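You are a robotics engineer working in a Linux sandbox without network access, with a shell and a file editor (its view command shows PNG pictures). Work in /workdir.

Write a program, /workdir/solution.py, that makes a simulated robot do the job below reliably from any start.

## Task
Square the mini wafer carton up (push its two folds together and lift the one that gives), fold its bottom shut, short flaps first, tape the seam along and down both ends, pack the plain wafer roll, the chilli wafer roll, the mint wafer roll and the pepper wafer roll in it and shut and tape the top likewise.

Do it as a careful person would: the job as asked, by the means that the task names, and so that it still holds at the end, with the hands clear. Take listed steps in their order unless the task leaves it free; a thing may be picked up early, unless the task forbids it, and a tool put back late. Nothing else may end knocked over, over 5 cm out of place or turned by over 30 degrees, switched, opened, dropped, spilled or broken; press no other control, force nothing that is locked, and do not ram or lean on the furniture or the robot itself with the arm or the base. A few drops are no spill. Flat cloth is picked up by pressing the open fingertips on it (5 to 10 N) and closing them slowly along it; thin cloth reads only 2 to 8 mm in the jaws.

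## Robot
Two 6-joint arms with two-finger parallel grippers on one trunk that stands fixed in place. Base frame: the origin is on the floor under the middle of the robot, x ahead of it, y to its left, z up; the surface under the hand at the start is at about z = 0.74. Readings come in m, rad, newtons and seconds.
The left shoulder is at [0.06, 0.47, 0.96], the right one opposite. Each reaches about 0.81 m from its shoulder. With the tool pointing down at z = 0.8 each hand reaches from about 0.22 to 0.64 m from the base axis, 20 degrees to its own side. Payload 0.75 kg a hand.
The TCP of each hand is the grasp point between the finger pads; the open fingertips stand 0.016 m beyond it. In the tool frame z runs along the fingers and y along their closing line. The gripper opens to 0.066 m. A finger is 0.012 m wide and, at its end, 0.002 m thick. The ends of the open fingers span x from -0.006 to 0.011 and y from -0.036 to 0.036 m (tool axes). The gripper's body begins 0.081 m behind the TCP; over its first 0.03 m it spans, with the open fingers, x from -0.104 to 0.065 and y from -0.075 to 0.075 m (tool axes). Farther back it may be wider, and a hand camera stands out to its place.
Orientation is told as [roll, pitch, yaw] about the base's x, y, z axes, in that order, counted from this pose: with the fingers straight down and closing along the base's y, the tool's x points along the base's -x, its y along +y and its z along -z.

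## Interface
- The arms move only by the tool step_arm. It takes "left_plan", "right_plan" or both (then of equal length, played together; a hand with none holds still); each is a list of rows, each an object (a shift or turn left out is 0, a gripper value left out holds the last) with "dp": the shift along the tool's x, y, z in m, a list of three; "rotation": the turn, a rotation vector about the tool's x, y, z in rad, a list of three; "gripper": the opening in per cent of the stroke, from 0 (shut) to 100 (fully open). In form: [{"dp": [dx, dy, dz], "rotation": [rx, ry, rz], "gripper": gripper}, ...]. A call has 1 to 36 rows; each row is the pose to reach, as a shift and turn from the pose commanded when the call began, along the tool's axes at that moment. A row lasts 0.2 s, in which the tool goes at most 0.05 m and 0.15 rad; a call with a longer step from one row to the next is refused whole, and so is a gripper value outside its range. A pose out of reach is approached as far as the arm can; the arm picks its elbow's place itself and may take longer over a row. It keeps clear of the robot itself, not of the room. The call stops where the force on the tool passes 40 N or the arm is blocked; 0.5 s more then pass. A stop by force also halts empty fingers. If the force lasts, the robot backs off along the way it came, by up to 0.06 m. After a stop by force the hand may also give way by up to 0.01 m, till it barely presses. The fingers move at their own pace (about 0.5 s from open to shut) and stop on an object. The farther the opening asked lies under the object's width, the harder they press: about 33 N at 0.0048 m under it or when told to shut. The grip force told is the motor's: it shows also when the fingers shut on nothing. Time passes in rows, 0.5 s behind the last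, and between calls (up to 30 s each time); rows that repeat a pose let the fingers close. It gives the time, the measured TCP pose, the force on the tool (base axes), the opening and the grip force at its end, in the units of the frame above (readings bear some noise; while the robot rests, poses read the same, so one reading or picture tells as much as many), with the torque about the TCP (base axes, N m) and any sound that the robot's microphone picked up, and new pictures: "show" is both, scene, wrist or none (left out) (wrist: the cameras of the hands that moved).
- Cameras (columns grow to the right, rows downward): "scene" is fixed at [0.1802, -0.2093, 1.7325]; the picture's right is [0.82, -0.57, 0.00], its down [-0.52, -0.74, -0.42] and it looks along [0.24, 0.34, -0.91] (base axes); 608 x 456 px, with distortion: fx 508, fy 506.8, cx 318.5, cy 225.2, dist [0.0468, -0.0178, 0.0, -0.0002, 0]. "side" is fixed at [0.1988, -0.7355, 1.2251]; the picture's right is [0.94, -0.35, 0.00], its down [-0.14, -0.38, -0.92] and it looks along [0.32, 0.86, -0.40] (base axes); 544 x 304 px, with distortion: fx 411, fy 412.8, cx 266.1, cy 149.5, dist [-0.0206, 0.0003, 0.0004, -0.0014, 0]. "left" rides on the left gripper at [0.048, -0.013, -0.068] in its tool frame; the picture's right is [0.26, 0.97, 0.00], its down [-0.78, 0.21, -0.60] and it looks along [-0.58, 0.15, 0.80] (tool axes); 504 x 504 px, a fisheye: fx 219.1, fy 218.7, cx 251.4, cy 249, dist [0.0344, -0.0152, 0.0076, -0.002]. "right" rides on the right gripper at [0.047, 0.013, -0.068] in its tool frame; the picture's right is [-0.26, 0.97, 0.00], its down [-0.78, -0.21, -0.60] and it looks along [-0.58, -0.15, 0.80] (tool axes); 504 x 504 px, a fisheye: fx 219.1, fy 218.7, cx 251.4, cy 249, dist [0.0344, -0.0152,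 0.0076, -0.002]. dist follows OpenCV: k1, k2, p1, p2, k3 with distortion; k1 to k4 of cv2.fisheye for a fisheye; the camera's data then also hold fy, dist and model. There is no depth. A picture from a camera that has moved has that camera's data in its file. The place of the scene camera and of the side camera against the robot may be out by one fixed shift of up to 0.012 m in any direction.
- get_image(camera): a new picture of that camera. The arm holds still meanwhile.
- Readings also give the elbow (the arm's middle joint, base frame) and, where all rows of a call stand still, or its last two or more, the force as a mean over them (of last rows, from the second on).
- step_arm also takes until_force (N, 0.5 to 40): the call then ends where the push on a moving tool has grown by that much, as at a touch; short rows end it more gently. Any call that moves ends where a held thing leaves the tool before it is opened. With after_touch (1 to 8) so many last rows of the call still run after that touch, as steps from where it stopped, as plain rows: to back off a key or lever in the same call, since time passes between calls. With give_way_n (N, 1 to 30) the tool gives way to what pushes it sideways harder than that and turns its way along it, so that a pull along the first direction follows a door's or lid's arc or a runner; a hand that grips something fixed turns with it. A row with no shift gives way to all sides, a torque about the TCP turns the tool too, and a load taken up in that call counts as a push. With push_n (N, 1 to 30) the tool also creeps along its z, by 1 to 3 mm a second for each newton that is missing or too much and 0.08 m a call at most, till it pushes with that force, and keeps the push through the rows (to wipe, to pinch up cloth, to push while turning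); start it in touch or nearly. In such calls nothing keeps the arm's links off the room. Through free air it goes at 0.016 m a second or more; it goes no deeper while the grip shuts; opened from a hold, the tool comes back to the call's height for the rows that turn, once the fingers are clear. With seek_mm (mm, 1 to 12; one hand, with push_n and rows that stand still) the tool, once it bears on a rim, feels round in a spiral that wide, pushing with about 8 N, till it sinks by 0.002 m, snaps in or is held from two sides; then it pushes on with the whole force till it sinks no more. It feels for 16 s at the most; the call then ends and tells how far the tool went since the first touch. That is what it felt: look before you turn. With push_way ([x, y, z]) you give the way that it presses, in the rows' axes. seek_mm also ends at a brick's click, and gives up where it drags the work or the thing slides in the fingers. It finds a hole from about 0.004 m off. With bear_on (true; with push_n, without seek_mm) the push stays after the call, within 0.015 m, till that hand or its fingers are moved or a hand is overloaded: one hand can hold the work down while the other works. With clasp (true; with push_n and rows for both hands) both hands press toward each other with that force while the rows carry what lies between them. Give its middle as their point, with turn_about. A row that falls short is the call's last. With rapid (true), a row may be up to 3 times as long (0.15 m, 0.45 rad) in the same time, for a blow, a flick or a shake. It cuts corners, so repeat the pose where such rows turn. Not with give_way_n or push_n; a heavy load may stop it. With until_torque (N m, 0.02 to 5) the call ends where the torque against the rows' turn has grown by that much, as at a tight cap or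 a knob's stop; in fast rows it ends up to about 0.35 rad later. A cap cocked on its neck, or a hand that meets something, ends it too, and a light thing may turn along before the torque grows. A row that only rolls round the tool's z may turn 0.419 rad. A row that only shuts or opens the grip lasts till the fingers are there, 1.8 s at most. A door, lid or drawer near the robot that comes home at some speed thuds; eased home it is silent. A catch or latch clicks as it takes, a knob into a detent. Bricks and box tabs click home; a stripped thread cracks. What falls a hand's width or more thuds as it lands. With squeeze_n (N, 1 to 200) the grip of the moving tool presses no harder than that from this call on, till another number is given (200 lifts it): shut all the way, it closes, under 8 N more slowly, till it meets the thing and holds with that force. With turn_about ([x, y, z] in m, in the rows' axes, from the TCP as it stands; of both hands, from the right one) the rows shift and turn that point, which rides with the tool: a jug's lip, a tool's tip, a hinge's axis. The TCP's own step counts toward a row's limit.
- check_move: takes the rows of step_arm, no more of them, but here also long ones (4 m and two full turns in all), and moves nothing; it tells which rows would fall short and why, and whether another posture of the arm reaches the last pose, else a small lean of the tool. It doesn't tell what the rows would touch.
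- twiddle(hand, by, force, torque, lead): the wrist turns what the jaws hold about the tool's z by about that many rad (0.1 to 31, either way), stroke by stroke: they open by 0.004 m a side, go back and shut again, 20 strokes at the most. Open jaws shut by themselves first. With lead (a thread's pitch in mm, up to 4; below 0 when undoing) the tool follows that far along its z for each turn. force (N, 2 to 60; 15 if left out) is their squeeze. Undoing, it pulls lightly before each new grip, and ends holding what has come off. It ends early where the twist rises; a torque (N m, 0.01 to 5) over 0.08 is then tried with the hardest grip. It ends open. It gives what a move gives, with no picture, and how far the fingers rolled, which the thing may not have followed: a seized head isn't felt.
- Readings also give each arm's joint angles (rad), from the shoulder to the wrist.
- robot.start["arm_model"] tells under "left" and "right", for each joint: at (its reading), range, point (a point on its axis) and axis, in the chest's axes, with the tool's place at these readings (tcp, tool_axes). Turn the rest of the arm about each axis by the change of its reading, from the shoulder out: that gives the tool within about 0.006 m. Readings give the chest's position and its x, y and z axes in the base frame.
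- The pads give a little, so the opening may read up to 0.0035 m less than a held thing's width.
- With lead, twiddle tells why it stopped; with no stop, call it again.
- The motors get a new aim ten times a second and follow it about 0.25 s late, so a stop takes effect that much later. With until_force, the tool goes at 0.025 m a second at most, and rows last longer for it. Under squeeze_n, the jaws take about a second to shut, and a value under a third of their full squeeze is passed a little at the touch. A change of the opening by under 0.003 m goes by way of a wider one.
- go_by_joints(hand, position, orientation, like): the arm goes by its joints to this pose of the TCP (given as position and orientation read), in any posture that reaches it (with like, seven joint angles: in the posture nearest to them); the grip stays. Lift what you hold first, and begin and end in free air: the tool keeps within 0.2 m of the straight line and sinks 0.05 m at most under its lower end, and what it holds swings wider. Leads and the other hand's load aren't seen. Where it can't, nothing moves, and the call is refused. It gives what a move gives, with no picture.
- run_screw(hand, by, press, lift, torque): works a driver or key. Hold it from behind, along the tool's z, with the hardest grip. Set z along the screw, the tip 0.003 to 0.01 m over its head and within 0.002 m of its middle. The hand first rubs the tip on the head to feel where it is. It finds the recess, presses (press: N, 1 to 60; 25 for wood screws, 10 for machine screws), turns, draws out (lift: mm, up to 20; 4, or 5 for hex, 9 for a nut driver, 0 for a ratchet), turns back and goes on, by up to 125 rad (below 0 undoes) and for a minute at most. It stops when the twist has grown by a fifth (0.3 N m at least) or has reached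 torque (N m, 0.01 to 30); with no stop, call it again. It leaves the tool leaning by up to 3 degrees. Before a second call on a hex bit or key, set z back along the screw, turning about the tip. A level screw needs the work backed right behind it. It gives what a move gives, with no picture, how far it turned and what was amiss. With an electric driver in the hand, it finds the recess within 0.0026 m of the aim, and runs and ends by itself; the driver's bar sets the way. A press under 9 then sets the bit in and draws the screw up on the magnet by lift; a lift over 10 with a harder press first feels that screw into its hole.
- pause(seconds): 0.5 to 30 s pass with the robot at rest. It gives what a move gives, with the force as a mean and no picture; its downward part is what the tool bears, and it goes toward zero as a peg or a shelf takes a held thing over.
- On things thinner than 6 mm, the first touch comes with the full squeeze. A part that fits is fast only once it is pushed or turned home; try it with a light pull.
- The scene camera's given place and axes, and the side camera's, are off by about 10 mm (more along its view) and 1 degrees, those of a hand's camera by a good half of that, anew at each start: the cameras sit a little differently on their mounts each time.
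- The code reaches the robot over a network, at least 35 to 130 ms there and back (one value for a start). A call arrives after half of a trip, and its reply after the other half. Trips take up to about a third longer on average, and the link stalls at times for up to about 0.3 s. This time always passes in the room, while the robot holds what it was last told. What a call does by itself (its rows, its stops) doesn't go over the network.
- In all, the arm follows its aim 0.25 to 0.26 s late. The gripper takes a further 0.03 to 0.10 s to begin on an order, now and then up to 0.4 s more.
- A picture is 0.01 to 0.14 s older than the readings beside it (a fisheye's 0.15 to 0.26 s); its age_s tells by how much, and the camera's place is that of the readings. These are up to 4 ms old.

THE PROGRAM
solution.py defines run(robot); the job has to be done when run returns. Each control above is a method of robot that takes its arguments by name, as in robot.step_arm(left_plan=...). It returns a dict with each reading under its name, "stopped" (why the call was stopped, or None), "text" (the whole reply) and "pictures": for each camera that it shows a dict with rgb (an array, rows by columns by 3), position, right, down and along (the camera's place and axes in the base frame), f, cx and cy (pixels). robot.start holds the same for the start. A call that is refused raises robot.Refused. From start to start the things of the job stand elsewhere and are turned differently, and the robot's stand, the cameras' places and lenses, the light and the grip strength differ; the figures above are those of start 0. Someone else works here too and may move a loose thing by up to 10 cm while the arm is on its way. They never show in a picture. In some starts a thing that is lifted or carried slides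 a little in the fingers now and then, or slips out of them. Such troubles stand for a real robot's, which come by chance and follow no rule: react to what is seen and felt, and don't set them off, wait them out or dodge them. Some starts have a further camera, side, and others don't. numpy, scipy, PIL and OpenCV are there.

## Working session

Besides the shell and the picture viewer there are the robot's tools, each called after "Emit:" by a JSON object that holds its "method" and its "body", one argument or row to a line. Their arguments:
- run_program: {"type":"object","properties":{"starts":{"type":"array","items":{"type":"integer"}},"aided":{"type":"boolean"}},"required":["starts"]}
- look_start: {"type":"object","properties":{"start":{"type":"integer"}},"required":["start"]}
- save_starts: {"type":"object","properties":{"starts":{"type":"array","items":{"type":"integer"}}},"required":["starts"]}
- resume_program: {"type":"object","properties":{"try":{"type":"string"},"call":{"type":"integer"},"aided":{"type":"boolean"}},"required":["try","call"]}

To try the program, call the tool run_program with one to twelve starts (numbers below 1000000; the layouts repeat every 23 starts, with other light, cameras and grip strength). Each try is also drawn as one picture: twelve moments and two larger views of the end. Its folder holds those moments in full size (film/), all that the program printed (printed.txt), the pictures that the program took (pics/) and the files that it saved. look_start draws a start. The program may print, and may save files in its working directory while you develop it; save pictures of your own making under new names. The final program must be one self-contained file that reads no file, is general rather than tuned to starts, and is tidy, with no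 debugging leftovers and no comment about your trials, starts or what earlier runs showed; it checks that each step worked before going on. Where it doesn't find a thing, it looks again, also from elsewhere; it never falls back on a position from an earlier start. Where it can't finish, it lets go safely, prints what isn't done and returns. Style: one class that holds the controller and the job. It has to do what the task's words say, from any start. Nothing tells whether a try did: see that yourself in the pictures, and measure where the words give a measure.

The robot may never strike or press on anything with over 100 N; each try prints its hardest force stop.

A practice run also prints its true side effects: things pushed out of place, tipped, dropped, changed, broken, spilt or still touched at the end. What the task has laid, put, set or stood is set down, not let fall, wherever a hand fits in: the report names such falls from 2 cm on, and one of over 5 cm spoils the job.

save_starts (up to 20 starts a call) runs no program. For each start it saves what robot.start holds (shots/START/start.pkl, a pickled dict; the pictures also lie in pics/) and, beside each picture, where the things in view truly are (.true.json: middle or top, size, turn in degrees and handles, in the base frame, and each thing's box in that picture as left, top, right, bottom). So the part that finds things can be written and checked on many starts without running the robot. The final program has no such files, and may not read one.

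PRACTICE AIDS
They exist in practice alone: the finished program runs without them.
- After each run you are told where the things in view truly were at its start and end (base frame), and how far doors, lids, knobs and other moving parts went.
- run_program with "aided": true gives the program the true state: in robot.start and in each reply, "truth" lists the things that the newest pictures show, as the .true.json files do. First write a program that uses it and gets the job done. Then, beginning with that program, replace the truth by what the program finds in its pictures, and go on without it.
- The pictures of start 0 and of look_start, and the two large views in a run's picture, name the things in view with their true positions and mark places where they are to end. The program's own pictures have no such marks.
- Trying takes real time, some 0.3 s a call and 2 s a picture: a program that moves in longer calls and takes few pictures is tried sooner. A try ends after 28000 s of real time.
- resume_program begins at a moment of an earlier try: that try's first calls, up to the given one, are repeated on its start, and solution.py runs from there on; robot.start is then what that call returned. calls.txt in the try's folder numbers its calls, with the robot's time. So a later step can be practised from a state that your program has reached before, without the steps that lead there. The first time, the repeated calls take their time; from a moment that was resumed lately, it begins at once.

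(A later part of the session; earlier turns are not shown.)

```bash
cd /workdir; cat src/2_vision.py src/3_find.py
```

```text
    # ------------------------------------------------------------------ cameras and calibration

    @staticmethod
    def told_camera(picture):
        axes = np.column_stack([picture['right'], picture['down'], picture['along']])
        return np.array(picture['position']), Rotation.from_matrix(axes).as_matrix()

    def snap(self, hand):
        """A picture from a hand's camera, its fingers blacked out, with the joint readings at which it was taken."""
        picture = self.robot.get_image(camera=hand)['pictures'][hand]
        place, view = self.told_camera(picture)
        axes = view @ self.told_mount[hand][1].T
        q = inverse(hand, (place - axes @ self.told_mount[hand][0], axes), self.read_joints(hand))
        shot = {**picture, 'rgb': picture['rgb'].copy(), 'hand': hand, 'q': self.read_joints(hand) if q is None else q}
        position, axes = forward(hand, shot['q'] + self.offset[hand])
        for side in (-1, 1):
            corners = (FINGER + Y * self.gap(hand) / 2) * [1, side, 1]
            edges = np.vstack([np.linspace(a, b, 9) for a in corners for b in corners])
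            spots = np.column_stack(self.pixels(shot, position + edges @ axes.T))
            cv2.fillConvexPoly(shot['rgb'], cv2.convexHull(np.clip(spots, -200, 700).astype(np.int32)), (0, 0, 0))
        return shot

    def camera(self, shot):
        """Where the camera of a shot truly was."""
        hand = shot['hand']
        position, axes = forward(hand, shot['q'] + self.offset[hand])
        return position + axes @ self.mount[hand][0], axes @ self.mount[hand][1]

    def pixels(self, shot, points):
        place, view = self.camera(shot)
        x, y, z = np.moveaxis((points - place) @ view, -1, 0)
        radius = np.hypot(x, y) + 1e-9
        angle = np.arctan2(radius, z)
        bent = angle * np.polyval([*shot['dist'][::-1], 1], angle ** 2)
        scale = np.where(angle < 1.3, bent, 9) / radius
        return ((shot['f'] * x * scale + shot['cx']).astype(np.float32),
                (shot['fy'] * y * scale + shot['cy']).astype(np.float32))

    def sample(self, shot, points):
        """The colours that a shot shows at a grid of points."""
        return cv2.remap(np.ascontiguousarray(shot['rgb']), *self.pixels(shot, points), cv2.INTER_LINEAR)

    @staticmethod
    def grid(origin, across, down, width, height):
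        columns, rows = np.meshgrid(np.arange(width), np.arange(height))
        return origin + columns[..., None] * across + rows[..., None] * down

    def features(self, shot, plane):
        """Marks in a shot that is flattened onto a plane: their spots, descriptors, places and rays."""
        grey = cv2.cvtColor(self.sample(shot, self.grid(*plane)), cv2.COLOR_RGB2GRAY)
        block = np.ones((9, 9), np.uint8)
        lit = cv2.erode((cv2.morphologyEx(grey, cv2.MORPH_CLOSE, block) > 60).astype(np.uint8), block)
        sift = cv2.SIFT_create(contrastThreshold=0.03)
        marks = list({mark.pt: mark for mark in sift.detect(grey, lit) if mark.size < 14}.values())
        if len(marks) < 10:
            return None
        for mark in marks:
            mark.angle = 0
        marks, codes = sift.compute(grey, marks)
        spots = np.array([mark.pt for mark in marks]) - 0.25
        places = plane[0] + spots @ np.array(plane[1:3])
        place, view = self.camera(shot)
        rays = (places - place) @ view
        return spots, np.sqrt(codes / (codes.sum(axis=1, keepdims=True) + 1)), places, \
            rays / np.linalg.norm(rays, axis=1, keepdims=True)

    @staticmethod
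    def matches(a, b):
        likeness = a[1] @ b[1].T * (np.linalg.norm(a[0][:, None] - b[0], axis=2) < 80)
        first, second = np.arange(len(likeness)), likeness.argmax(axis=1)
        best, mutual = likeness[first, second], likeness.argmax(axis=0)[second] == first
        likeness[first, second] = 0
        good = mutual & (best > 0.88) & (1 - best < 0.6 * (1 - likeness.max(axis=1)))
        if good.sum() < 10:
            return []
        first, second = first[good], second[good]
        agree = cv2.findHomography(a[0][first], b[0][second], cv2.RANSAC, 3.0)[1].ravel() > 0
        return list(zip(first[agree], second[agree])) if agree.sum() >= 10 else []

    def landmarks(self, shots):
        """Marks on the table and the leaflet that three or more shots show: (shot, landmark, ray) and places."""
        slope = X * cos(60) + Z * sin(60)
        planes = [(np.array([0.68, 0.42, 0.75]), -Y / 1000, -X / 1000, 880, 520),
                  (np.array([0.67, 0.35, TABLE]) + slope * 0.34, -Y / 1000, -slope / 1000, 700, 380)]
        sightings, places = [], []
        for plane in planes:
            found = {k: marks for k, shot in enumerate(shots) if (marks := self.features(shot, plane))}
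            groups = {}
            for m in found:
                for n in (n for n in found if n < m):
                    for i, j in self.matches(found[m], found[n]):
                        group = groups.get((m, i), frozenset([(m, i)])) | groups.get((n, j), frozenset([(n, j)]))
                        groups.update(dict.fromkeys(group, group))
            for group in set(groups.values()):
                if len(group) >= 3 and len({k for k, _ in group}) == len(group):
                    sightings += [(k, len(places), *found[k][3][i]) for k, i in group]
                    places.append(np.median([found[k][2][i] for k, i in group], axis=0))
        return np.array(sightings), np.array(places)

    def adjust(self, shots, sightings, places):
        """Fit the joints' offsets and the cameras' mounts to the sightings. Gives their errors and the places."""
        seen_in, landmark, rays = sightings[:, 0].astype(int), sightings[:, 1].astype(int), sightings[:, 2:]
        spread = np.array(([0.02] * 3 + [0.05] * 3 + [0.004] * 3 + [0.008] * 3) * 2
                          + ([0.0004] * 3 + [0.001] * 3) * len(shots))
        state = np.zeros(len(spread))

        def blocks(values, columns, count):
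            return sparse.bsr_matrix((values, columns, np.arange(len(values) + 1)),
                                     shape=(3 * len(values), values.shape[2] * count)).tocsr()

        def adopt():
            for hand, values in zip(HANDS, state[:24].reshape(2, 12)):
                self.offset[hand] = values[:6].copy()
                self.mount[hand] = self.told_mount[hand][0] + values[6:9], rotation(values[9:]) @ self.told_mount[hand][1]

        for tolerance in (0.1, 0.05, 0.02, 0.01, 0.005, 0.003, 0.003, 0.003, 0.003):
            adopt()
            chain = np.hstack([np.zeros((6 * len(shots), 24)), np.eye(6 * len(shots))])
            eyes, views = [], []
            for k, (shot, jitter) in enumerate(zip(shots, state[24:].reshape(-1, 6))):
                hand, (place, view) = shot['hand'], self.camera(shot)
                q = shot['q'] + self.offset[hand]
                (position, axes), joints = forward(hand, q), jacobian(hand, q)
                joints[:3] += np.cross(joints[3:].T, place - position).T
                column = 12 * HANDS.index(hand)
                chain[6 * k:6 * k + 6, column:column + 12] = np.hstack([joints, np.kron(np.eye(2), axes)])
                eyes.append(place + jitter[:3])
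                views.append(rotation(jitter[3:]) @ view)
            seen = np.einsum('nij,nj->ni', np.array(views)[seen_in], rays)
            toward = places[landmark] - np.array(eyes)[seen_in]
            reach = np.linalg.norm(toward, axis=1, keepdims=True)
            toward /= reach
            errors = np.linalg.norm(toward - seen, axis=1)
            weight = 500 / np.sqrt(1 + (errors / tolerance) ** 2)[:, None, None]
            by_place = weight * (np.eye(3) - toward[:, :, None] * toward[:, None, :]) / reach[:, :, None]
            by_camera = np.concatenate([-by_place, weight * np.cross(np.eye(3), seen[:, None])], axis=2)
            miss = (weight[:, 0] * (toward - seen)).ravel()
            cameras, points = blocks(by_camera, seen_in, len(shots)), blocks(by_place, landmark, len(places))
            firmness = np.tile(np.eye(3) * 400, (len(places), 1, 1))
            np.add.at(firmness, landmark, np.einsum('nki,nkj->nij', by_place, by_place))
            slack = blocks(np.linalg.inv(firmness), np.arange(len(places)), len(places))
            link = cameras.T @ points
            normal = chain.T @ (cameras.T @ cameras - link @ slack @ link.T).toarray() @ chain
            slope = chain.T @ (cameras.T @ miss - link @ (slack @ (points.T @ miss)))
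            step = -np.linalg.solve(normal + np.diag(spread ** -2), slope + state / spread ** 2)
            state += step
            places = places - (slack @ (points.T @ miss + link.T @ (chain @ step))).reshape(-1, 3)
        adopt()
        return errors, places

    def calibrate(self):
        """Learn how far the joints' readings and the cameras' told places are off, from views of the table."""
        shots = []
        self.travel({hand: self.rest_pose(hand, STROKE) for hand in HANDS})
        for hand in HANDS:
            for posture in CALIBRATION_POSTURES:
                self.travel({hand: (*forward(hand, posture), None)})
                shots.append(self.snap(hand))
            self.travel({hand: self.rest_pose(hand)})
            table = np.vstack([self.sample(shot, self.grid(np.array([0.2, -0.4, TABLE]), X / 100, Y / 100, 42, 80))
                               for shot in shots if shot['hand'] == hand]).reshape(-1, 3)
            tints = -np.diff(np.log(table[table.min(axis=1) > 70] + 8.0), axis=1)
            white = np.zeros(2)
            for width in (0.25, 0.15, 0.08):
                white = np.median(tints[np.linalg.norm(tints - white, axis=1) < width], axis=0)
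            self.white[hand] = white
        sightings, places = self.landmarks(shots)
        if len(sightings) < 400:
            raise RuntimeError('too few landmarks to calibrate on')
        errors, places = self.adjust(shots, sightings, places)
        for hand in HANDS:
            self.aim[hand] = forward(hand, self.joints[hand] + self.offset[hand])
        agreeing = np.bincount(sightings[errors < 0.006, 0].astype(int), minlength=len(shots))
        if (errors < 0.006).mean() < 0.85 or (agreeing.reshape(2, -1) >= 15).sum(axis=1).min() < 5:
            raise RuntimeError('the calibration views disagree')
        leaflet = places[(places[:, 0] > 0.6) & (places[:, 2] > 0.81) & (np.abs(places[:, 1]) < 0.2)]
        if len(leaflet) > 20:
            self.leaflet_foot = np.percentile(leaflet[:, 0] - (leaflet[:, 2] - TABLE) * cos(60) / sin(60), 15)
        return shots

    def look(self, hands, target, reach=0.28, lean=35, bearing=0):
        """Pictures of a spot from each hand's own side, turned round the spot by `bearing`."""
        goals = {}
        for hand in hands:
            for more, out in ((0, 0), (8, 0), (8, 0.04), (16, 0.04), (-15, 0), (24, 0.08), (-30, 0), (30, 0.15)):
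                away = heading(SIDE[hand] * (105 + bearing)) * sin(lean + more) + Z * cos(lean + more)
                axes = frame(-away, -X)
                goals[hand] = target + away * (reach + out) - axes @ self.mount[hand][0], axes, STROKE
                if self.solve(hand, goals[hand], margin=0.1) is not None \
                        and self.clearance(hand, goals[hand])[[0, 1, 2, -1]].min() > 0.02:
                    break
        self.travel(goals)
        return [self.snap(hand) for hand in hands]


    # ------------------------------------------------------------------ finding the things

    @staticmethod
    def box_frame(box):
        """The carton's middle and its axes: along it, from its near to its far wall, and toward its lower flaps."""
        along = heading(box['yaw'])
        across = turn(along, box['roll']) @ Z
        height = box['z'] if box['roll'] else TABLE + CARD + WIDTH / 2 * sin(box['shear'])
        return np.array([box['x'], box['y'], height]), np.column_stack([along, across, np.cross(along, across)])

    def box_walls(self, box):
        """For each wall: its middle, the way along it and the way out of the carton."""
        centre, axes = self.box_frame(box)
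        along, slant = axes[:, 0], axes[:, 1] * sin(box['shear']) - axes[:, 0] * cos(box['shear'])
        walls = {}
        for name, reach, edge in (('near', -slant * WIDTH, along), ('far', slant * WIDTH, along),
                                  ('left', along * LENGTH, slant), ('right', -along * LENGTH, slant)):
            out = unit(reach - edge * (reach @ edge))
            walls[name] = centre + (reach + out * CARD) / 2, edge, out
        return walls

    def box_slabs(self, box):
        down, slabs = self.box_frame(box)[1][:, 2], []
        for name, (middle, edge, out) in self.box_walls(box).items():
            half, hinge = (WIDTH / 2, SHORT_HINGE) if name in HANDS else (LENGTH / 2, LONG_HINGE)
            slabs.append(slab(middle, edge * half, out * CARD / 2, down * hinge))
            for way, angle in ((-down, box[name]), (down, box['lower'])):
                flap = way * cos(angle) - out * sin(angle)
                slabs.append(slab(middle + way * hinge + flap * FLAP / 2, edge * (half - 0.003), flap * FLAP / 2,
                                  np.cross(edge, flap) * CARD / 2))
        return slabs

    @staticmethod
    def gun_frame(gun):
        """The middle of the gun's handle and its axes: toward the nose, toward the roll and along the roll's axle."""
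        axes = turn(Z, gun['yaw']) @ turn(Y, gun['pitch']) @ turn(X, gun['roll'])
        return np.array([gun['x'], gun['y'], gun['z']]), axes

    def gun_parts(self, gun):
        origin, axes = self.gun_frame(gun)
        return [(origin + part @ axes.T, colour) for part, colour in GUN_PARTS]

    def tints(self, shot, points):
        """Hue and saturation at a grid of points, and where the picture is light enough to tell them."""
        rgb = self.sample(shot, points)
        red, yellow = np.moveaxis(-np.diff(np.log(rgb + 8.0), axis=-1) - self.white[shot['hand']], -1, 0)
        saturation = np.hypot(red, yellow)
        lit = (rgb.max(axis=-1) > np.where(saturation > 0.2, 20, 52)).astype(np.uint8)
        lit = cv2.erode(cv2.dilate(lit, np.ones((3, 3), np.uint8)), np.ones((5, 5), np.uint8))
        return np.degrees(np.arctan2(yellow, red)), saturation, lit

    def shares(self, shot, points, colours):
        """How much of each colour a grid of points shows, and where no other thing is in the way."""
        hue, saturation, lit = self.tints(shot, points)
        shares = []
        for colour in colours:
            low, high, pale, full = COLOURS[colour]
            shares.append(((hue - low) % 360 < high - low) * ramp(saturation, pale, full))
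        shares = np.stack(shares, axis=-1).astype(np.float32)
        foreign = ((saturation > 0.3) & (shares.max(axis=-1) == 0)).astype(np.uint8)
        return shares, lit * (1 - cv2.dilate(foreign, np.ones((3, 3), np.uint8))).astype(np.float32)

    def fit(self, shots, parts_of, guess, spread, sizes=(60, 120, 240)):
        """Fit a model's outline to the shots. `parts_of(state)` lists convex parts with their colours, and `spread`
        tells how far the free entries of the state may be off. Gives the state and the share of the outline that fits."""
        state, names = dict(guess), list(spread)
        prior = np.array([spread[name] for name in names])
        colours = sorted({colour for _, colour in parts_of(state)})

        def corners(candidate):
            return np.vstack([part for part, _ in parts_of(candidate)])

        def smooth(image):
            return cv2.GaussianBlur(image, (0, 0), 1.6).reshape(*image.shape[:2], -1)

        def drawn(candidate, place, axes, focal, size):
            canvas = np.zeros((3 * size, 3 * size, 3), np.uint8)
            for part, colour in sorted(parts_of(candidate), key=lambda p: -np.linalg.norm(p[0].mean(axis=0) - place)):
                local = (part - place) @ axes
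                spots = (local[:, :2] / np.maximum(local[:, 2:], 0.03) * focal + size / 2) * 3 + 1
                cv2.fillConvexPoly(canvas, cv2.convexHull(np.round(spots * 16).astype(np.int32)),
                                   (np.eye(3)[colours.index(colour)] * 255).tolist(), shift=4)
            small = cv2.resize(canvas, (size, size), interpolation=cv2.INTER_AREA)
            return smooth(small[..., :len(colours)].astype(np.float32) / 255)

        for size in sizes:
            points = corners(state)
            centre = (points.max(axis=0) + points.min(axis=0)) / 2
            radius = np.linalg.norm(points - centre, axis=1).max() * (1.1 + 20 / size)
            nudges = [2 * radius / size / np.abs(corners({**state, name: state[name] + 1e-4}) - points).max() * 1e-4
                      for name in names]
            views = []
            for shot in shots:
                place = self.camera(shot)[0]
                axes, focal = frame(centre - place, X), size / 2 * np.linalg.norm(centre - place) / radius
                fine = 480 // size
                step = axes[:, :2].T / focal / fine
                rays = self.grid(place + axes[:, 2] - step.sum(axis=0) * (240 + (fine - 1) / 2), *step, 480, 480)
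                shares, known = self.shares(shot, rays, colours)
                shares, known = (cv2.resize(image, (size, size), interpolation=cv2.INTER_AREA)
                                 for image in (shares * known[..., None], known))
                known = smooth(known)
                views.append(((place, axes, focal, size), smooth(shares) / (known + 1e-3), ramp(known, 0.6, 0.95)))
            for _ in range(6):
                normal = np.diag(np.append(prior, 0.5) ** -2)
                slope = np.append([guess[name] - state[name] for name in names] / prior ** 2, 0)
                fitting = shown = 1e-9
                for view, seen, known in views:
                    model = drawn(state, *view)
                    band = (model > 0.03) & (model < 0.97)
                    miss, edge = (seen - model)[band], (model * (1 - model))[band]
                    columns = [((drawn({**state, name: state[name] + nudge}, *view)
                                 - drawn({**state, name: state[name] - nudge}, *view)) / (2 * nudge))[band]
                               for name, nudge in zip(names, nudges)] + [edge]
                    weight = (known * (0.02 + smooth(seen * (1 - seen))))[band] / (1 + (miss / 0.35) ** 2)
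                    columns = np.array(columns)
                    normal += columns * weight @ columns.T * 20
                    slope += columns @ (weight * miss) * 20
                    edge = edge * np.broadcast_to(known, band.shape)[band] * (edge > 0.2)
                    fitting, shown = fitting + edge @ (np.abs(miss) < 0.3), shown + edge.sum()
                steps = np.linalg.solve(normal, slope)[:-1] / nudges
                for name, nudge, change in zip(names, nudges, np.clip(steps, -3, 3)):
                    state[name] += change * nudge
                if np.abs(steps).max() < 0.1:
                    break
        return state, fitting / shown

    def patch(self, shots, colour, size, near, radius):
        """The middle and heading of the patch of a colour that best fits `size` on the level of `near`, or None."""
        count = int(radius * 1000)
        points = self.grid(near - (X + Y) * radius, X * 0.002, Y * 0.002, count, count)
        found, seen = 0, 1e-6
        for shot in shots:
            toward = self.camera(shot)[0] - points
            weight = self.tints(shot, points)[2] * (toward[..., 2] / np.linalg.norm(toward, axis=-1)) ** 8
            found, seen = found + self.shares(shot, points, [colour])[0][..., 0] * weight, seen + weight
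        mask = cv2.medianBlur((found / seen > 0.5).astype(np.uint8), 3)
        pieces = cv2.findContours(mask, cv2.RETR_EXTERNAL, cv2.CHAIN_APPROX_SIMPLE)[0]
        pieces = sorted((piece for piece in pieces if cv2.contourArea(piece) > 20), key=cv2.contourArea, reverse=True)
        best, least = None, 0.03
        for group in pieces[:6]:
            for piece in pieces:
                joined = np.vstack([group, piece])
                if (np.sort(cv2.minAreaRect(joined)[1])[::-1] * 0.002 < np.array(size) + 0.015).all():
                    group = joined
            middle, sides, angle = cv2.minAreaRect(group)
            misfit = np.linalg.norm(np.sort(sides)[::-1] * 0.002 - size)
            if misfit < least:
                least = misfit
                best = points[0, 0] + np.append(middle, 0) * 0.002, (angle + 90 * (sides[1] > sides[0])) % 180
        return best

    def box_parts(self, box):
        return [(corners, 'card') for corners in self.box_slabs(box)]

    def fit_box(self, shots, guesses):
        """The carton as it fits the shots from one of the guesses, or from beside them; None if nothing fits."""
        best, most = None, 0.58
        for shift in [0 * X] + [heading(angle) * 0.07 for angle in range(0, 360, 60)]:
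            for guess in guesses:
                spread = {'x': 0.05, 'y': 0.05, 'yaw': 15}
                if guess['lower'] == 0 and guess['shear'] > 10:
                    spread['shear'] = 15
                spread.update({flap: 15 for flap in ('near', 'far') if 10 < guess[flap] < 90})
                guess = {**guess, 'x': guess['x'] + shift[0], 'y': guess['y'] + shift[1]}
                box, fitting = self.fit(shots, self.box_parts, guess, spread)
                if fitting > most:
                    best, most = box, fitting
            if most > 0.7:
                break
        return best

    def expect(self, *changes):
        """Note what may become of the carton, the likeliest first."""
        self.outcomes = [{**self.box, **change} for change in changes]

    def find_box(self, hands=HANDS):
        """Look at the carton, and tell which of the expected outcomes has come about."""
        hands, guesses = [hand for hand in hands if not self.holding(hand)], self.outcomes or [self.box]
        self.box = guesses[0]
        for bearing, reach in ((0, 0.34), (25, 0.38), (-25, 0.38)):
            box = self.fit_box(self.look(hands, self.box_frame(self.box)[0], reach, 35, bearing), guesses)
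            if box:
                self.box, self.outcomes = box, []
                return
        raise RuntimeError('the carton is not to be made out')

    def approach_box(self, row_of, hands=HANDS):
        """Bring the hands to `row_of(hand)` by the carton, and see from there that it has not been moved."""
        eyes = [hand for hand in hands if not self.holding(hand)] or [hand for hand in HANDS if hand not in hands]
        for _ in range(3):
            self.travel({hand: row_of(hand) for hand in hands})
            box, fitting = self.fit([self.snap(hand) for hand in eyes], self.box_parts, self.box,
                                    {'x': 0.02, 'y': 0.02, 'yaw': 5})
            moved = np.abs(np.vstack(self.box_slabs(box)) - np.vstack(self.box_slabs(self.box))).max()
            self.note('approach', moved, fitting)
            if moved < 0.012 and fitting > 0.5:
                return
            self.find_box()
        raise RuntimeError('the carton does not stay in its place')

    def fit_gun(self, shots, near, radius):
        """The gun as it lies on the table, or None."""
        hub = self.patch(shots, 'red', (0.074, 0.074), np.array([*near[:2], TABLE + 0.055]), radius)
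        handle = hub and self.patch(shots, 'red', (0.132, 0.035), hub[0] - Z * 0.025, 0.21)
        if not handle:
            return None
        x, y, _ = handle[0]
        yaw = math.degrees(math.atan2(hub[0][1] - y, hub[0][0] - x)) - 12.6
        gun, fitting = self.fit(shots, self.gun_parts, dict(x=x, y=y, z=TABLE + 0.029, yaw=yaw, pitch=0, roll=0),
                                {'x': 0.02, 'y': 0.02, 'yaw': 8})
        return gun if fitting > 0.45 else None

    def fit_roll(self, shots, name, near, radius):
        return self.patch(shots, name, (0.102, 0.052), np.array([*near[:2], TABLE + ROLL_RADIUS]), radius)

    def search(self, hand, name, finder, near, shots=()):
        """What `finder(shots)` finds in the given shots or, failing that, in new ones from round a spot."""
        found = shots and finder(shots)
        for shift, reach in ((0 * X, 0.25), (X * 0.08, 0.33), (-X * 0.08, 0.33), (X * 0.17, 0.33), (-X * 0.15, 0.33)):
            found = found or finder(self.look([hand], near + shift, reach, 10))
        if not found:
            raise RuntimeError(f'the {name} is nowhere to be seen')
        return found

    def survey(self, shots):
        """Find the flat carton, the gun and the rolls."""
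        middle, right, left = (np.array([0.42, y, TABLE + 0.012]) for y in (0, -0.36, 0.3))
        label, yaw = self.search('right', 'carton', lambda s: self.patch(s, 'label', (0.235, 0.07), middle, 0.33),
                                 middle, shots)
        x, y, _ = label + heading(yaw) * WIDTH / 2
        self.box = dict(x=x, y=y, z=TABLE, yaw=yaw, roll=0, shear=2, lower=0, **dict.fromkeys(FLAPS, 0))
        self.gun = self.search('right', 'tape gun', lambda s: self.fit_gun(s, right, 0.3), right, shots)
        self.gun_place = dict(self.gun)
        for name in ROLLS:
            self.rolls[name] = self.search('left', f'{name} roll', lambda s: self.fit_roll(s, name, left, 0.3), left, shots)
        self.find_box()

    def room(self, points, but=None):
        """How far points keep from the gun and from the rolls on the table, `but` one."""
        bars = [(middle - heading(yaw) * 0.033, middle + heading(yaw) * 0.033, 0.029, 0.05)
                for name, (middle, yaw) in self.rolls.items() if name != but and name not in self.packed]
        origin, axes = self.gun_frame(self.gun)
        bars += [(origin + axes[:, :2] @ a, origin + axes[:, :2] @ b, radius, height) for a, b, radius, height in (
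            ((-0.058, 0), (0.07, 0), 0.013, 0.046), ((0.124, 0.028), (0.126, 0.028), 0.054, 0.058),
            ((0.17, 0), (0.229, -0.031), 0.02, 0.056))]
        least = np.inf
        for start, end, radius, height in bars:
            offsets, run = (points - start)[:, :2], (end - start)[:2]
            aside = np.linalg.norm(offsets - np.outer(np.clip(offsets @ run / (run @ run), 0, 1), run), axis=1)
            least = min(least, np.maximum(aside - radius, points[:, 2] - TABLE - height).min())
        return least
```

```bash
cd /workdir; cat src/6_tape.py src/7_pack.py src/8_job.py
```

```text
    # ------------------------------------------------------------------ taping

    def lift_row(self, gun, angle, up=0.0, gap=None):
        """The hand over the gun's handle, `angle` along the arc on which the gun's nose stays on the table."""
        origin, axes = self.gun_frame(gun)
        grasp = origin + axes[:, 0] * GUN_GRASP - Z * 0.003
        yaw = min(gun['yaw'], math.degrees(math.atan2(*(grasp - SHOULDER)[1::-1]) - self.offset['right'][0]
                                           + self.offset['right'][5]) - 8)
        return grasp + (heading(yaw) * (1 - cos(angle)) + Z * sin(angle)) * 0.2 + Z * up, frame(-Z, heading(yaw)), gap

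    def find_gun(self):
        """Look for the gun. Where someone else has moved it, that is its place from now on."""
        near = self.gun_frame(self.gun)[0] + X * 0.05
        self.gun = self.search('right', 'tape gun', lambda shots: self.fit_gun(shots, near, 0.3), near)
        if not self.gun_taken and distance(self.gun_frame(self.gun), self.gun_frame(self.gun_place))[0] > 0.025:
            self.gun_place = dict(self.gun)

    def hold_gun(self, held):
        origin, axes = self.gun_frame(held)
        self.held = held
        self.load['right'] = np.vstack([part[::3] for part, _ in self.gun_parts(held)] + [origin + axes @ ROLLER])

    def see_held_gun(self):
        """Measure how the gun sits in the right hand's fingers."""
        if not 0.016 < self.gap('right') < 0.03:
            raise RuntimeError('the gun is not in the hand')
        shot = self.snap('right')
        position, axes = forward('right', shot['q'] + self.offset['right'])

        def parts(gun):
            return [(position + part @ axes.T, colour) for part, colour in self.gun_parts(gun)[1:]]

        held, fitting = self.fit([shot], parts, self.held, {
            'x': 0.01, 'z': 0.01, 'pitch': 8, 'y': 0.002, 'yaw': 1, 'roll': 1})
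        self.hold_gun(held)
        self.note('held', fitting, *self.load['right'][-1], self.held['pitch'], self.held['yaw'], self.held['roll'])
        if fitting < 0.5 or self.held['pitch'] > -42:
            raise RuntimeError('the gun does not sit well in the hand')

    def take_gun(self):
        """Grasp the handle and lift it, so that the gun swings in the fingers until its tail meets the hand."""
        for _ in range(3):
            self.find_gun()
            self.travel({'right': self.lift_row(self.gun, 0, 0.12, STROKE)})
            seen, fitting = self.fit([self.snap('right')], self.gun_parts, self.gun, {'x': 0.02, 'y': 0.02, 'yaw': 5})
            moved = distance(self.gun_frame(seen), self.gun_frame(self.gun))[0]
            self.note('gun', moved, fitting)
            if fitting > 0.5 and moved < 0.01:
                break
        else:
            raise RuntimeError('the gun does not stay in its place')
        self.move({'right': self.lift_row(self.gun, 0, 0.06)})
        self.move({'right': self.lift_row(self.gun, 0)}, speed=0.01, hold=2, until_force=14)
        self.grip('right', 0, squeeze_n=18)
        if not 0.016 < self.gap('right') < 0.03:
            self.let_go('right', STROKE)
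            raise RuntimeError('the handle is not between the fingers')
        self.gun_taken = True
        self.hold_gun(dict(x=-GUN_GRASP * cos(51), y=0, z=-GUN_GRASP * sin(51), yaw=0, pitch=-51, roll=180))
        self.move({'right': [self.lift_row(self.gun, angle) for angle in range(10, 51, 10)]}, speed=0.015,
                  push={'right': Z * GUN_WEIGHT})
        self.grip('right', 0, squeeze_n=200)
        self.move({'right': self.lift_row(self.gun, 50, 0.08)}, hold=2)
        self.see_held_gun()

    def return_gun(self):
        """Lay the gun back where it was found."""
        self.gun = dict(self.gun_place)
        self.travel({'right': self.lift_row(self.gun, 50, 0.07)})
        self.move({'right': [self.lift_row(self.gun, angle) for angle in range(50, -1, -10)]}, speed=0.012,
                  push={'right': 0 * Z}, hold=2)
        self.let_go('right', 0.05)
        self.gun_taken = False
        self.shift({'right': Z * 0.14})

    def top(self):
        return self.box_frame(self.box)[0] + Z * (LONG_HINGE + CARD / 2)

    def roller_row(self, along, up, lean, twist=0):
        """The row that has the gun's roller `along` the seam and `up` over the top, with the handle leaning ahead.
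        `twist` turns the wrist on, to make up for the give of the wrist and the fingers."""
        ahead = heading(self.box['yaw'])
        nose, roll = -Z * cos(lean) - ahead * sin(lean), Z * sin(lean) - ahead * cos(lean)
        origin, held = self.gun_frame(self.held)
        axes = np.column_stack([nose, roll, np.cross(nose, roll)]) @ held.T
        return (self.top() + ahead * along + Z * up - axes @ (origin + held @ ROLLER),
                axes @ about_z(math.radians(twist)), None)

    def roll_tape(self, keys, push=0, speed=0.008):
        """Take the roller through some (along, up, lean, twist). Gives how many rips of tape were heard."""
        before = self.sounds.count('rip')
        self.move({'right': [self.roller_row(*key) for key in keys]}, speed, 0.05, push={'right': Z * GUN_WEIGHT + push},
                  rise=3)
        return self.sounds.count('rip') - before

    def hold_seam(self):
        """Press both long flaps shut with the left hand, a fingertip on each."""
        ahead = heading(self.box['yaw'])

        def row(hand, angle, up):
            return tip_at(self.top() + ahead * 0.04 + Z * (0.055 * cos(angle) + up),
                          frame(-ahead * sin(35) - Z * cos(35), -Z), WIDTH - 0.002 - 0.11 * sin(angle))

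        self.approach_box(lambda hand: row(hand, 50, 0.06), ['left'])
        self.sweep(row, [(50, 0.06), (50, 0.008)], 4, ['left'])
        self.sweep(row, [(50, 0.008), (60, 0.005), (72, 0.003), (90, 0.002)], 2, ['left'], push={'left': -Z * 12})
        self.press({'left': -Z * 14})

    def hold_edge(self):
        """Hold the carton down at its far edge, out of the gun's way."""
        ahead, far = heading(self.box['yaw']), heading(self.box['yaw'] - 90)
        axes, spot = frame(-heading(80) * sin(50) - Z * cos(50), Z), self.top() + far * 0.058
        self.release({'left': Z * 0.05 + ahead * 0.02})
        self.move({'left': (self.aim['left'][0] + Y * 0.08 + Z * 0.03, self.aim['left'][1], 0)})
        self.move({'left': [tip_at(spot + Z * 0.05 + (far + ahead) * 0.03, axes), tip_at(spot + Z * 0.02, axes)]})
        self.move({'left': tip_at(spot + Z * 0.004, axes)}, speed=0.004, push={'left': -Z * 14})

    def tape_seam(self):
        """Draw one strip up the right end, along the seam and down the left end, and cut it."""
        ahead, wall, rips = heading(self.box['yaw']), END + ROLLER_RADIUS, []
        self.travel({'right': self.roller_row(-wall - 0.05, 0.06, -5)})
        self.hold_seam()
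        self.expect(dict.fromkeys(FLAPS, 90), {})
        self.check('held')
        self.see_held_gun()
        self.roll_tape([(-wall - 0.03, 0.03, -10), (-wall - 0.015, -0.04, -10)], speed=0.015)
        for twist in (0, 6, 10, 13, 16):
            rips = [self.roll_tape([(-wall, -0.04 + twist / 3000, -10, twist)], ahead * 5, 0.004)]
            if rips[0]:
                break
        rips += [self.roll_tape([(-wall, -0.005, -10, twist)], ahead * 5, 0.005)]
        self.check('up')
        rips += [self.roll_tape([(-wall - 0.01, 0.03, -10), (0.008 - END, 0.028, -10)], speed=0.006)]
        self.see_held_gun()
        rips += [self.roll_tape([(0.008 - END, ROLLER_RADIUS, -10)], -Z * 6, 0.004)]
        rips += [self.roll_tape([(-0.015, ROLLER_RADIUS, 0)], -Z * 6)]
        self.check('half')
        self.hold_edge()
        rips += [self.roll_tape([(0.05, ROLLER_RADIUS, 15), (END - 0.003, ROLLER_RADIUS, 25, -2)], -Z * 6)]
        self.check('top')
        rips += [self.roll_tape([(END + 0.005, 0.027, 25), (wall + 0.008, 0.02, 55), (wall + 0.012, -0.012, 63)])]
        for depth in (0.007, 0.012, 0.017):
            rips += [self.roll_tape([(wall - depth, -0.012, 63)], -ahead * 5, 0.004)]
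            if rips[-1]:
                break
        rips += [self.roll_tape([(wall - depth - 0.005, -0.02, 63), (wall - depth - 0.005, -0.038, 63)], -ahead * 5, 0.004)]
        self.check('down')
        before = self.sounds.count('snap')
        self.roll_tape([(wall + 0.01, -0.039, 58), (wall + 0.05, -0.03, 45)])
        for key in ((wall + 0.07, -0.02, 38), (wall + 0.08, -0.005, 33), (wall + 0.09, 0.02, 30), (wall + 0.09, 0.05, 25)):
            self.roll_tape([key])
            if self.sounds.count('snap') > before:
                break
        self.note('rips', twist, depth, rips, sum(rips), 'snap', self.sounds.count('snap') - before, key)
        self.roll_tape([(wall + 0.06, 0.07, 20)], speed=0.02)
        self.release({'left': Y * 0.05 + Z * 0.08})
        self.travel({'left': self.rest_pose('left', STROKE)})
        self.roll_tape([(0.05, 0.1, 10), (-wall, 0.08, 0)], speed=0.03)

    def tape_shows(self):
        """Whether tape is to be seen all along the seam and down both ends."""
        along, across = heading(self.box['yaw']), heading(self.box['yaw'] - 90)
        spots = [(self.top() + along * run, along, HANDS) for run in np.linspace(-0.108, 0.108, 9)]
        spots += [(self.top() + along * SIDE[hand] * END - Z * down, Z, [hand]) for hand in HANDS for down in (0.018, 0.048)]

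        def shows(shot, spot, run):
            points = self.grid(spot - across * 0.056 - run * 0.004, across * 0.002, run * 0.002, 57, 5)
            tints = np.diff(np.log(self.sample(shot, points) + 8.0), axis=-1)
            middle, *sides = (np.median(tints[:, first:first + 11], axis=(0, 1)) for first in (23, 0, 46))
            return np.linalg.norm(sides - middle, axis=1).min() > 0.05

        for lean, bearing in ((60, -15), (50, 10), (66, -35)):
            shots = self.look(HANDS, self.top() - Z * 0.04, 0.32, lean, bearing)
            spots = [(spot, run, hands) for spot, run, hands in spots
                     if not any(shows(shot, spot, run) for shot in shots if shot['hand'] in hands)]
            self.note('bare', [np.round((spot - self.top()) * 1000).tolist() for spot, *_ in spots])
            if not spots:
                return True
        return False

    # ------------------------------------------------------------------ packing

    @staticmethod
    def roll_row(middle, along, tilt, up=0.0, gap=None):
        """The left hand round a roll. It leans back along the roll, and by `tilt` round it."""
        upright = turn(along, tilt) @ Z
        return middle + along * 0.022 + upright * 0.008 + Z * up, frame(along * sin(20) - upright * cos(20), -along), gap

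    def roll_grasp(self, name):
        """The way along a roll and the tilt that leave the hand within reach and clearest of all else."""
        middle, yaw = self.rolls[name]

        def merit(option):
            rows = [self.roll_row(middle, heading(option[0]), option[1], up) for up in (0, 0.1, 0.18)]
            postures = [self.solve('left', row) for row in rows]
            if any(q is None for q in postures) or np.abs(np.diff(postures, axis=0)).max() > 1.5:
                return -np.inf
            leeway = min((postures - JOINT_LOW).min(), (JOINT_HIGH - postures).min(), np.abs(postures)[:, 4].min())
            room = min(self.clearance('left', rows[0])[[1, 2, -1]].min(),
                       self.room(rows[0][0] + HAND_HULL @ rows[0][1].T, but=name))
            return min(room, 0.012) + 0.02 * min(leeway, 0.45) - 0.0001 * abs(option[1]) + 0.001 * sin(option[0])

        best = max(((yaw + back, tilt) for back in (0, 180) for tilt in (0, -12, 12, -24, 24)), key=merit)
        if merit(best) == -np.inf:
            raise RuntimeError(f'the {name} roll is out of reach')
        return heading(best[0]), best[1]

    def take_roll(self, name):
        for _ in range(4):
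            middle, grasp = self.rolls[name][0], self.roll_grasp(name)
            self.travel({'left': self.roll_row(middle, *grasp, 0.1, STROKE)})
            self.rolls[name] = self.search('left', f'{name} roll', lambda shots: self.fit_roll(shots, name, middle, 0.2),
                                           middle, [self.snap('left')])
            middle, yaw = self.rolls[name]
            along, tilt = heading(yaw) * np.sign(heading(yaw) @ grasp[0]), grasp[1]
            self.note('roll', *middle[:2], yaw, *along[:2], tilt)
            if (np.array(distance(self.aim['left'], self.roll_row(middle, along, tilt, 0.1))) < (0.012, 0.15)).all():
                break
        else:
            raise RuntimeError(f'the {name} roll does not stay in its place')
        self.move({'left': [self.roll_row(middle, along, tilt, up) for up in (0.05, 0)]}, 0.01, hold=2, until_force=12)
        self.grip('left', 0, squeeze_n=12)
        if not 0.04 < self.gap('left') < 0.056:
            self.let_go('left', STROKE)
            raise RuntimeError(f'the {name} roll is not in the hand')
        position, axes = self.roll_place = self.aim['left']
        self.load['left'] = (slab(middle, along * 0.052, np.cross(along, Z) * ROLL_RADIUS, Z * ROLL_RADIUS) - position) @ axes
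        self.shift({'left': Z * 0.18})

    def return_roll(self):
        """Set the held roll down where it was taken."""
        position, axes = self.roll_place
        self.travel({'left': (position + Z * 0.15, axes, None)})
        self.move({'left': (position, axes, None)}, speed=0.012, hold=2)
        self.let_go('left', STROKE)
        self.shift({'left': Z * 0.15})

    def berth(self):
        """Where along the carton the next roll is to enter and to end, so that it nudges the others the least."""
        wanted = (0.06, -0.06, 0.026, -0.026)[len(self.packed)]
        spots, options = [-1, *sorted(self.packed.values()), 1], []
        for k, (low, high) in enumerate(zip(spots, spots[1:])):
            first, last = max(-0.06, 0.054 * k - 0.092), min(0.06, 0.092 - 0.054 * (len(self.packed) - k))
            for end in np.arange(first, last, 0.002):
                entry = np.clip(end, min(low + 0.056, (low + high) / 2), max(high - 0.056, (low + high) / 2))
                nudge = max(0, low + 0.054 - end) + max(0, end + 0.054 - high)
                options.append((0.7 * nudge + abs(end - wanted) + 9 * max(0, abs(entry) - 0.06), entry, end))
        return min(options)[1:]

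    def lay_roll(self):
        """Set the held roll down across the carton."""
        def row(hand, spot, up, gap=None):
            centre, axes = self.box_frame(self.box)
            across = heading(self.box['yaw'] - 90)
            middle = centre * [1, 1, 0] + axes[:, 0] * spot + across * 0.005 + Z * (TABLE + 2 * CARD + ROLL_RADIUS)
            return self.roll_row(middle, across, 16 * np.sign(spot) * ramp(abs(spot), 0.03, 0.06), up, gap)

        entry, end = self.berth()
        self.note('berth', entry, end)
        self.approach_box(lambda hand: row(hand, entry * 0.6, 0.17), ['left'])
        self.sweep(row, [(entry * 0.6, 0.17), (entry, 0.05)], 8, ['left'])
        self.sweep(row, [(entry, 0.05), ((entry + end) / 2, 0.012), (end, -0.002)], 6, ['left'], hold=2)
        self.let_go('left', 0.058)
        self.sweep(row, [(end, 0), (end, 0.05), (end * 0.5, 0.11), (0, 0.17)], 4, ['left'])

    def see_packed(self):
        """Look down into the carton, and note where along it each roll lies."""
        self.grip('left', STROKE)
        shots, (centre, axes) = [self.snap('left')], self.box_frame(self.box)
        self.packed = {}
        for name in ROLLS:
            found = self.fit_roll(shots, name, centre, 0.14)
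            if found and (np.abs((found[0] - centre) @ axes[:, :2]) < (LENGTH / 2, WIDTH / 2)).all():
                self.packed[name] = float((found[0] - centre) @ axes[:, 0])
        self.note('packed', *self.packed.values())

    def pack(self, name):
        if not self.holding('left'):
            self.take_roll(name)
        self.lay_roll()
        self.see_packed()
        self.find_box(['right'])

    # ------------------------------------------------------------------ the job

    def retreat(self):
        """Stop pressing, draw the hands back into free air, and lay the gun down if it is in the hand."""
        for hand in HANDS:
            if self.holding(hand) and self.gap(hand) < 0.012:
                self.let_go(hand, 0)
            position, axes = self.aim[hand]
            for shift in (Z * 0.02 - axes[:, 2] * 0.02 * (not self.holding(hand)), Z * max(0.01, 0.95 - position[2])):
                with contextlib.suppress(RuntimeError):
                    self.release({hand: shift})
        self.travel({'left': self.rest_pose('left')})
        if self.holding('right'):
            self.return_gun()
        self.travel({'right': self.rest_pose('right', STROKE)})

    def achieve(self, task, step, done, tries):
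        """Repeat a step until its result is seen; after trouble, draw back and look at the carton again."""
        trouble = None
        for attempt in range(tries + 1):
            try:
                if trouble:
                    self.retreat()
                    if self.box:
                        self.find_box()
                trouble = None
                if attempt < tries and not done():
                    step()
            except RuntimeError as error:
                trouble = error
                print(f'Trouble while trying to {task}: {trouble}.')
        self.mark(task)
        return not trouble and done()

    def erect(self):
        """The next step from a flat carton to one that stands square."""
        if self.box['shear'] > 77:
            self.stand_up()
        elif self.box['shear'] > FLAT or self.placed_well():
            self.square_up()
        else:
            self.slide_flat()

    def stands_at(self, x, y, yaw):
        return math.hypot(self.box['x'] - x, self.box['y'] - y) < 0.015 and abs(self.box['yaw'] - yaw) < 4

    def bring_to(self, site):
        for _ in range(4):
            if self.stands_at(*site):
                return
            self.turn_box(*site)
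        raise RuntimeError('the carton does not go where it is turned to')

    def tape(self, face):
        self.bring_to(TAPING_SITE)
        self.take_gun()
        self.tape_seam()
        self.return_gun()
        self.find_box()
        self.bring_to(TURNING_SITE)
        if self.tape_shows():
            self.taped.add(face)

    def stages(self):
        """For each stage of the job: its name, its step, the test of its result and how often it may be tried."""
        def closing(face):
            return [(f'fold the short {face} flaps', self.crease_short_flaps,
                     lambda: min(self.box['left'], self.box['right']) > 40, 3),
                    (f'fold the long {face} flaps', self.shut_flaps, lambda: min(self.box['near'], self.box['far']) > 40, 4),
                    (f'tape the {face}', lambda: self.tape(face), lambda: face in self.taped, 6)]

        def packing(name):
            return f'pack the {name} roll', lambda: self.pack(name), lambda: name in self.packed, 6

        return [('find the things', lambda: self.survey(self.calibrate()), lambda: len(self.rolls) == len(ROLLS), 3),
                ('square the carton up', self.erect, lambda: self.box['roll'] == 90, 10),
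                *closing('bottom'),
                ('turn the carton over', self.turn_over, lambda: self.box['lower'] == 90, 3),
                *map(packing, ROLLS),
                *closing('top')]

    def work(self):
        stages = self.stages()
        while stages and self.achieve(*stages[0]):
            stages.pop(0)
        with contextlib.suppress(RuntimeError):
            if self.holding('left'):
                self.return_roll()
        with contextlib.suppress(RuntimeError):
            self.retreat()
        print('Not done: ' + ', '.join(task for task, *_ in stages) + '.' if stages else 'The carton is packed and taped.')


def run(robot):
    CartonJob(robot).work()
```

```bash
cd /workdir; cat dev/b.py dev/full.py dev/sub.py dev/dry.py dev/off.py dev/m.py /tmp/v.py; ls dev runs | tail -150 | tr '\n' ' '
```

```text
#!/usr/bin/env python3
"""b.py exp.py [run_folder_prefix call]: solution.py = src + harness + exp;  b.py: the clean program"""
import sys,glob,base64,zlib,subprocess,os
src=''.join(open(f).read() for f in sorted(glob.glob('/workdir/src/*.py')))
if len(sys.argv)>1:
    blob=''
    if len(sys.argv)>2:
        run=glob.glob(f'/workdir/runs/{sys.argv[2]}*')[0]; blob=base64.b64encode(zlib.compress(open(f'{run}/state_{sys.argv[3]}.pkl','rb').read())).decode(); print(run)
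    src+=open('/workdir/dev/harness.py').read()+open(sys.argv[1]).read()+f'\nBLOB={blob!r}\n'
compile(src,'solution.py','exec'); open('/workdir/solution.py','w').write(src); subprocess.run('date')
def run(robot):
    j=start(robot); j.checking=False
    j.work()
import glob
def sub(a,b,count=1):
    """replace a by b in whichever src/dev file holds it"""
    fs=[f for f in sorted(glob.glob('/workdir/src/*.py'))+['/workdir/dev/harness.py','/workdir/dev/off.py'] if a in open(f).read()]
    if len(fs)!=1 or (count and open(fs[0]).read().count(a)!=count): print('!!! NO UNIQUE MATCH',fs,a[:90]); return
    s=open(fs[0]).read(); open(fs[0],'w').write(s.replace(a,b))
def span(a,b,new):
    """replace from the start of a up to the start of b"""
    fs=[f for f in sorted(glob.glob('/workdir/src/*.py')) if a in open(f).read()]
    if len(fs)!=1: print('!!! NO UNIQUE MATCH',fs,a[:90]); return
    s=open(fs[0]).read(); i=s.index(a); k=s.index(b,i+1) if b else len(s); open(fs[0],'w').write(s[:i]+new+s[k:])
"""dry.py exp run call: run the experiment on the mock robot, then build it"""
import sys,os; sys.path.insert(0,'/workdir/dev')
import off
code=open(sys.argv[1]).read().replace('except RuntimeError','except KeyError')
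g=dict(vars(off)); g['start']=lambda robot: off.dry(sys.argv[2],int(sys.argv[3])); exec(code,g); g['run'](None)
os.system('python /workdir/dev/b.py '+' '.join(sys.argv[1:]))
"""offline use of the program: J(run, call) gives the job with its saved state and a mock robot"""
import glob,pickle,os,numpy as np,cv2
src=''.join(open(f).read() for f in sorted(glob.glob('/workdir/src/*.py')))+open('/workdir/dev/harness.py').read()
open('/tmp/prog.py','w').write(src); exec(compile(src,'/tmp/prog.py','exec'))
def folder(r): return glob.glob(f'/workdir/runs/{r}*')[0]
def shot(r,n):
    s=pickle.load(open(f'{folder(r)}/shot_{n}.pkl','rb')); s['rgb']=cv2.imdecode(s['rgb'],1); return s
def shotlist(r): return sorted(int(f.split('_')[-1][:-4]) for f in glob.glob(folder(r)+'/shot_*.pkl'))
class Mock:
    class Refused(Exception): pass
    def __init__(s): s.start=pickle.load(open('/workdir/shots/15/start.pkl','rb')); s.rows=0
    def step_arm(s,**k): s.rows+=len(k.get('left_plan',k.get('right_plan',[]))); return s.start
    go_by_joints=pause=step_arm
    def get_image(s,camera): return s.start
def J(r=None,n=None):
    j=CartonJob(Mock())
    if r:
        n=n or max(int(f.split('_')[-1][:-4]) for f in glob.glob(folder(r)+'/state_*.pkl')); j.__dict__.update(pickle.load(open(f'{folder(r)}/state_{n}.pkl','rb')))
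    return j
def sheet(ims,cols,out='/tmp/a.png',size=None):
    if size: ims=[cv2.resize(i,(size,size*i.shape[0]//i.shape[1]),interpolation=cv2.INTER_AREA) for i in ims]
    h=max(i.shape[0] for i in ims); w=max(i.shape[1] for i in ims); M=np.zeros((-(-len(ims)//cols)*h,cols*w,3),np.uint8)
    for k,i in enumerate(ims): M[k//cols*h:k//cols*h+i.shape[0],k%cols*w:k%cols*w+i.shape[1]]=i[:,:,::-1]
    cv2.imwrite(out,M)
def dry(r,n):
    j=J(r,n); j.check=j.note=lambda *a:0; j.mark=lambda *a:print('ok',a,j.robot.rows)
    j.tape_shows=lambda:True; j.outcomes=getattr(j,'outcomes',[]); j.taped=j.taped or set()
    def fb(hands=HANDS): j.box=(j.outcomes or [j.box])[0]; j.outcomes=[]; j.look([h for h in hands if not len(j.load[h])],j.box_frame(j.box)[0],0.34,35,0)
    j.find_box=fb; j.snap=lambda h:0; j.approach_box=lambda f,hands=HANDS: j.travel({h:f(h) for h in hands}); j.pose=lambda h: j.aim[h]
    j.fit=lambda shots,parts,guess,*a:(guess,1.0); j.gap=lambda h:0.022 if h=='right' else 0.048; j.truth=lambda *a:{}; j.see_packed=lambda: j.packed.update({len(j.packed):[0.06,-0.06,0.026,-0.026][len(j.packed)]}); j.snap=lambda h:{'q':j.joints[h],'hand':h}
    j.search=lambda hand,name,finder,near,shots=(): (shots or j.look([hand],near,0.25,10), j.gun if 'gun' in name else j.rolls[name.split()[0]])[1]
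    return j
def overlay(j,s,parts,scale=1.5,crop=None):
    im=cv2.resize(s['rgb'],None,fx=scale,fy=scale,interpolation=cv2.INTER_CUBIC); allp=[]
    for P,c in parts:
        E=[(a,b) for a in range(8) for b in range(a) if bin(a^b).count('1')==1] if len(P)==8 else [(i,(i+1)%len(P)) for i in range(len(P))]
        for a,b in E:
            u,v=j.pixels(s,P[a]+np.linspace(0,1,8)[:,None]*(P[b]-P[a])); q=(np.c_[u,v]+0.5)*scale-0.5; allp.append(q)
            cv2.polylines(im,[np.round(q*16).astype(np.int32)],False,(0,255,0),1,cv2.LINE_AA,4)
    q=np.vstack(allp); lo=np.clip(q.min(0)-25,0,None).astype(int); hi=(q.max(0)+25).astype(int)
    return im[lo[1]:hi[1],lo[0]:hi[0]]
def classes(j,s,centre,radius,colours=('card',),n=400):
    place=j.camera(s)[0]; ax=frame(centre-place,np.cross(centre-place,Z)); f=n/2*np.linalg.norm(centre-place)/radius; st=ax[:,:2].T/f
    g=j.grid(place+ax[:,2]-st.sum(0)*n/2,*st,n,n); sh,k=j.shares(s,g,colours)
    c=np.zeros((n,n,3)); c[...,:len(colours)]=sh*255; c[k==0]=(0,0,160)
    return c.astype(np.uint8)

#!/usr/bin/env python3
"""m.py out cols scale file[:x0,y0,x1,y1] ..."""
import sys,cv2,numpy as np,os
out,cols,sc=sys.argv[1],int(sys.argv[2]),float(sys.argv[3]); ims=[]
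for a in sys.argv[4:]:
    f,_,c=a.partition(':'); im=cv2.imread(f)
    if c: x0,y0,x1,y1=map(int,c.split(',')); im=im[y0:y1,x0:x1]
    im=cv2.resize(im,None,fx=sc,fy=sc,interpolation=cv2.INTER_CUBIC if sc>1 else cv2.INTER_AREA)
    cv2.putText(im,os.path.basename(f)[:-4],(4,16),0,0.5,(0,255,255),1); ims.append(im)
h=max(i.shape[0] for i in ims);w=max(i.shape[1] for i in ims); rows=(len(ims)+cols-1)//cols
M=np.zeros((rows*h,cols*w,3),np.uint8)
for k,i in enumerate(ims): M[(k//cols)*h:(k//cols)*h+i.shape[0],(k%cols)*w:(k%cols)*w+i.shape[1]]=i
cv2.imwrite(out,M)
import sys; sys.path.insert(0,'/workdir/dev')
from off import *
r=sys.argv[1]; j=J(r,int(sys.argv[2])); ns=[int(a) for a in sys.argv[3:]] or shotlist(r)[-4:]
print(shotlist(r)[-12:], j.white, {k:round(float(v),3) for k,v in j.box.items()})
ims=[]
for n in ns:
    s=shot(r,n); ims+= [overlay(j,s,j.box_parts(j.box),1.5), classes(j,s,j.box_frame(j.box)[0],0.23)]
sheet(ims,4)
dev: an1.py an2.py b.py ba.py cam.py dry.py e061.py e062.py e1.py e2.py e_pass.py fit.py full.py geo.py harness.py lib.py m.py mk.py mk.sh off.py ov.py sfm.py sub.py x.py  runs: 003_start7 004_start15 005_start15 006_start15 007_start15 008_start15 009_start15 010_start15 010_start8 011_start12 011_start9 012_start15 013_start15 014_start15 015_start15 016_start15 017_start15 018_start15 019_start15 020_start15 021_start15 022_start15 023_start15 024_start15 025_start15 026_start15 027_start15 028_start15 029_start15 030_start15 031_start15 032_start15 033_start15 034_start15 035_start15 036_start15 037_start15 038_start15 039_start15 040_start15 041_start15 042_start15 043_start15 044_start15 045_start15 046_start15 047_start15 048_start15 049_start15 050_start15 051_start15 052_start15 053_start15 054_start15 055_start15 056_start15 057_start15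 058_start15 059_start15 060_start15 061_start15 062_start15 063_start15 063_start2 063_start8 064_start0 064_start1 064_start3 064_start4 064_start5 064_start6 065_start1 065_start15 065_start3 066_start1 067_start1 068_start1 069_start1 070_start1 071_start1 072_start1 073_start1 074_start1 075_start1 076_start0 076_start5 076_start9 077_start9 078_start9 079_start1 080_start9 081_start0 082_start0 083_start9 084_start5 085_start0 085_start3 085_start5 085_start9 086_start9 087_start9 088_start0 088_start3 088_start5 088_start6 089_start3 
```

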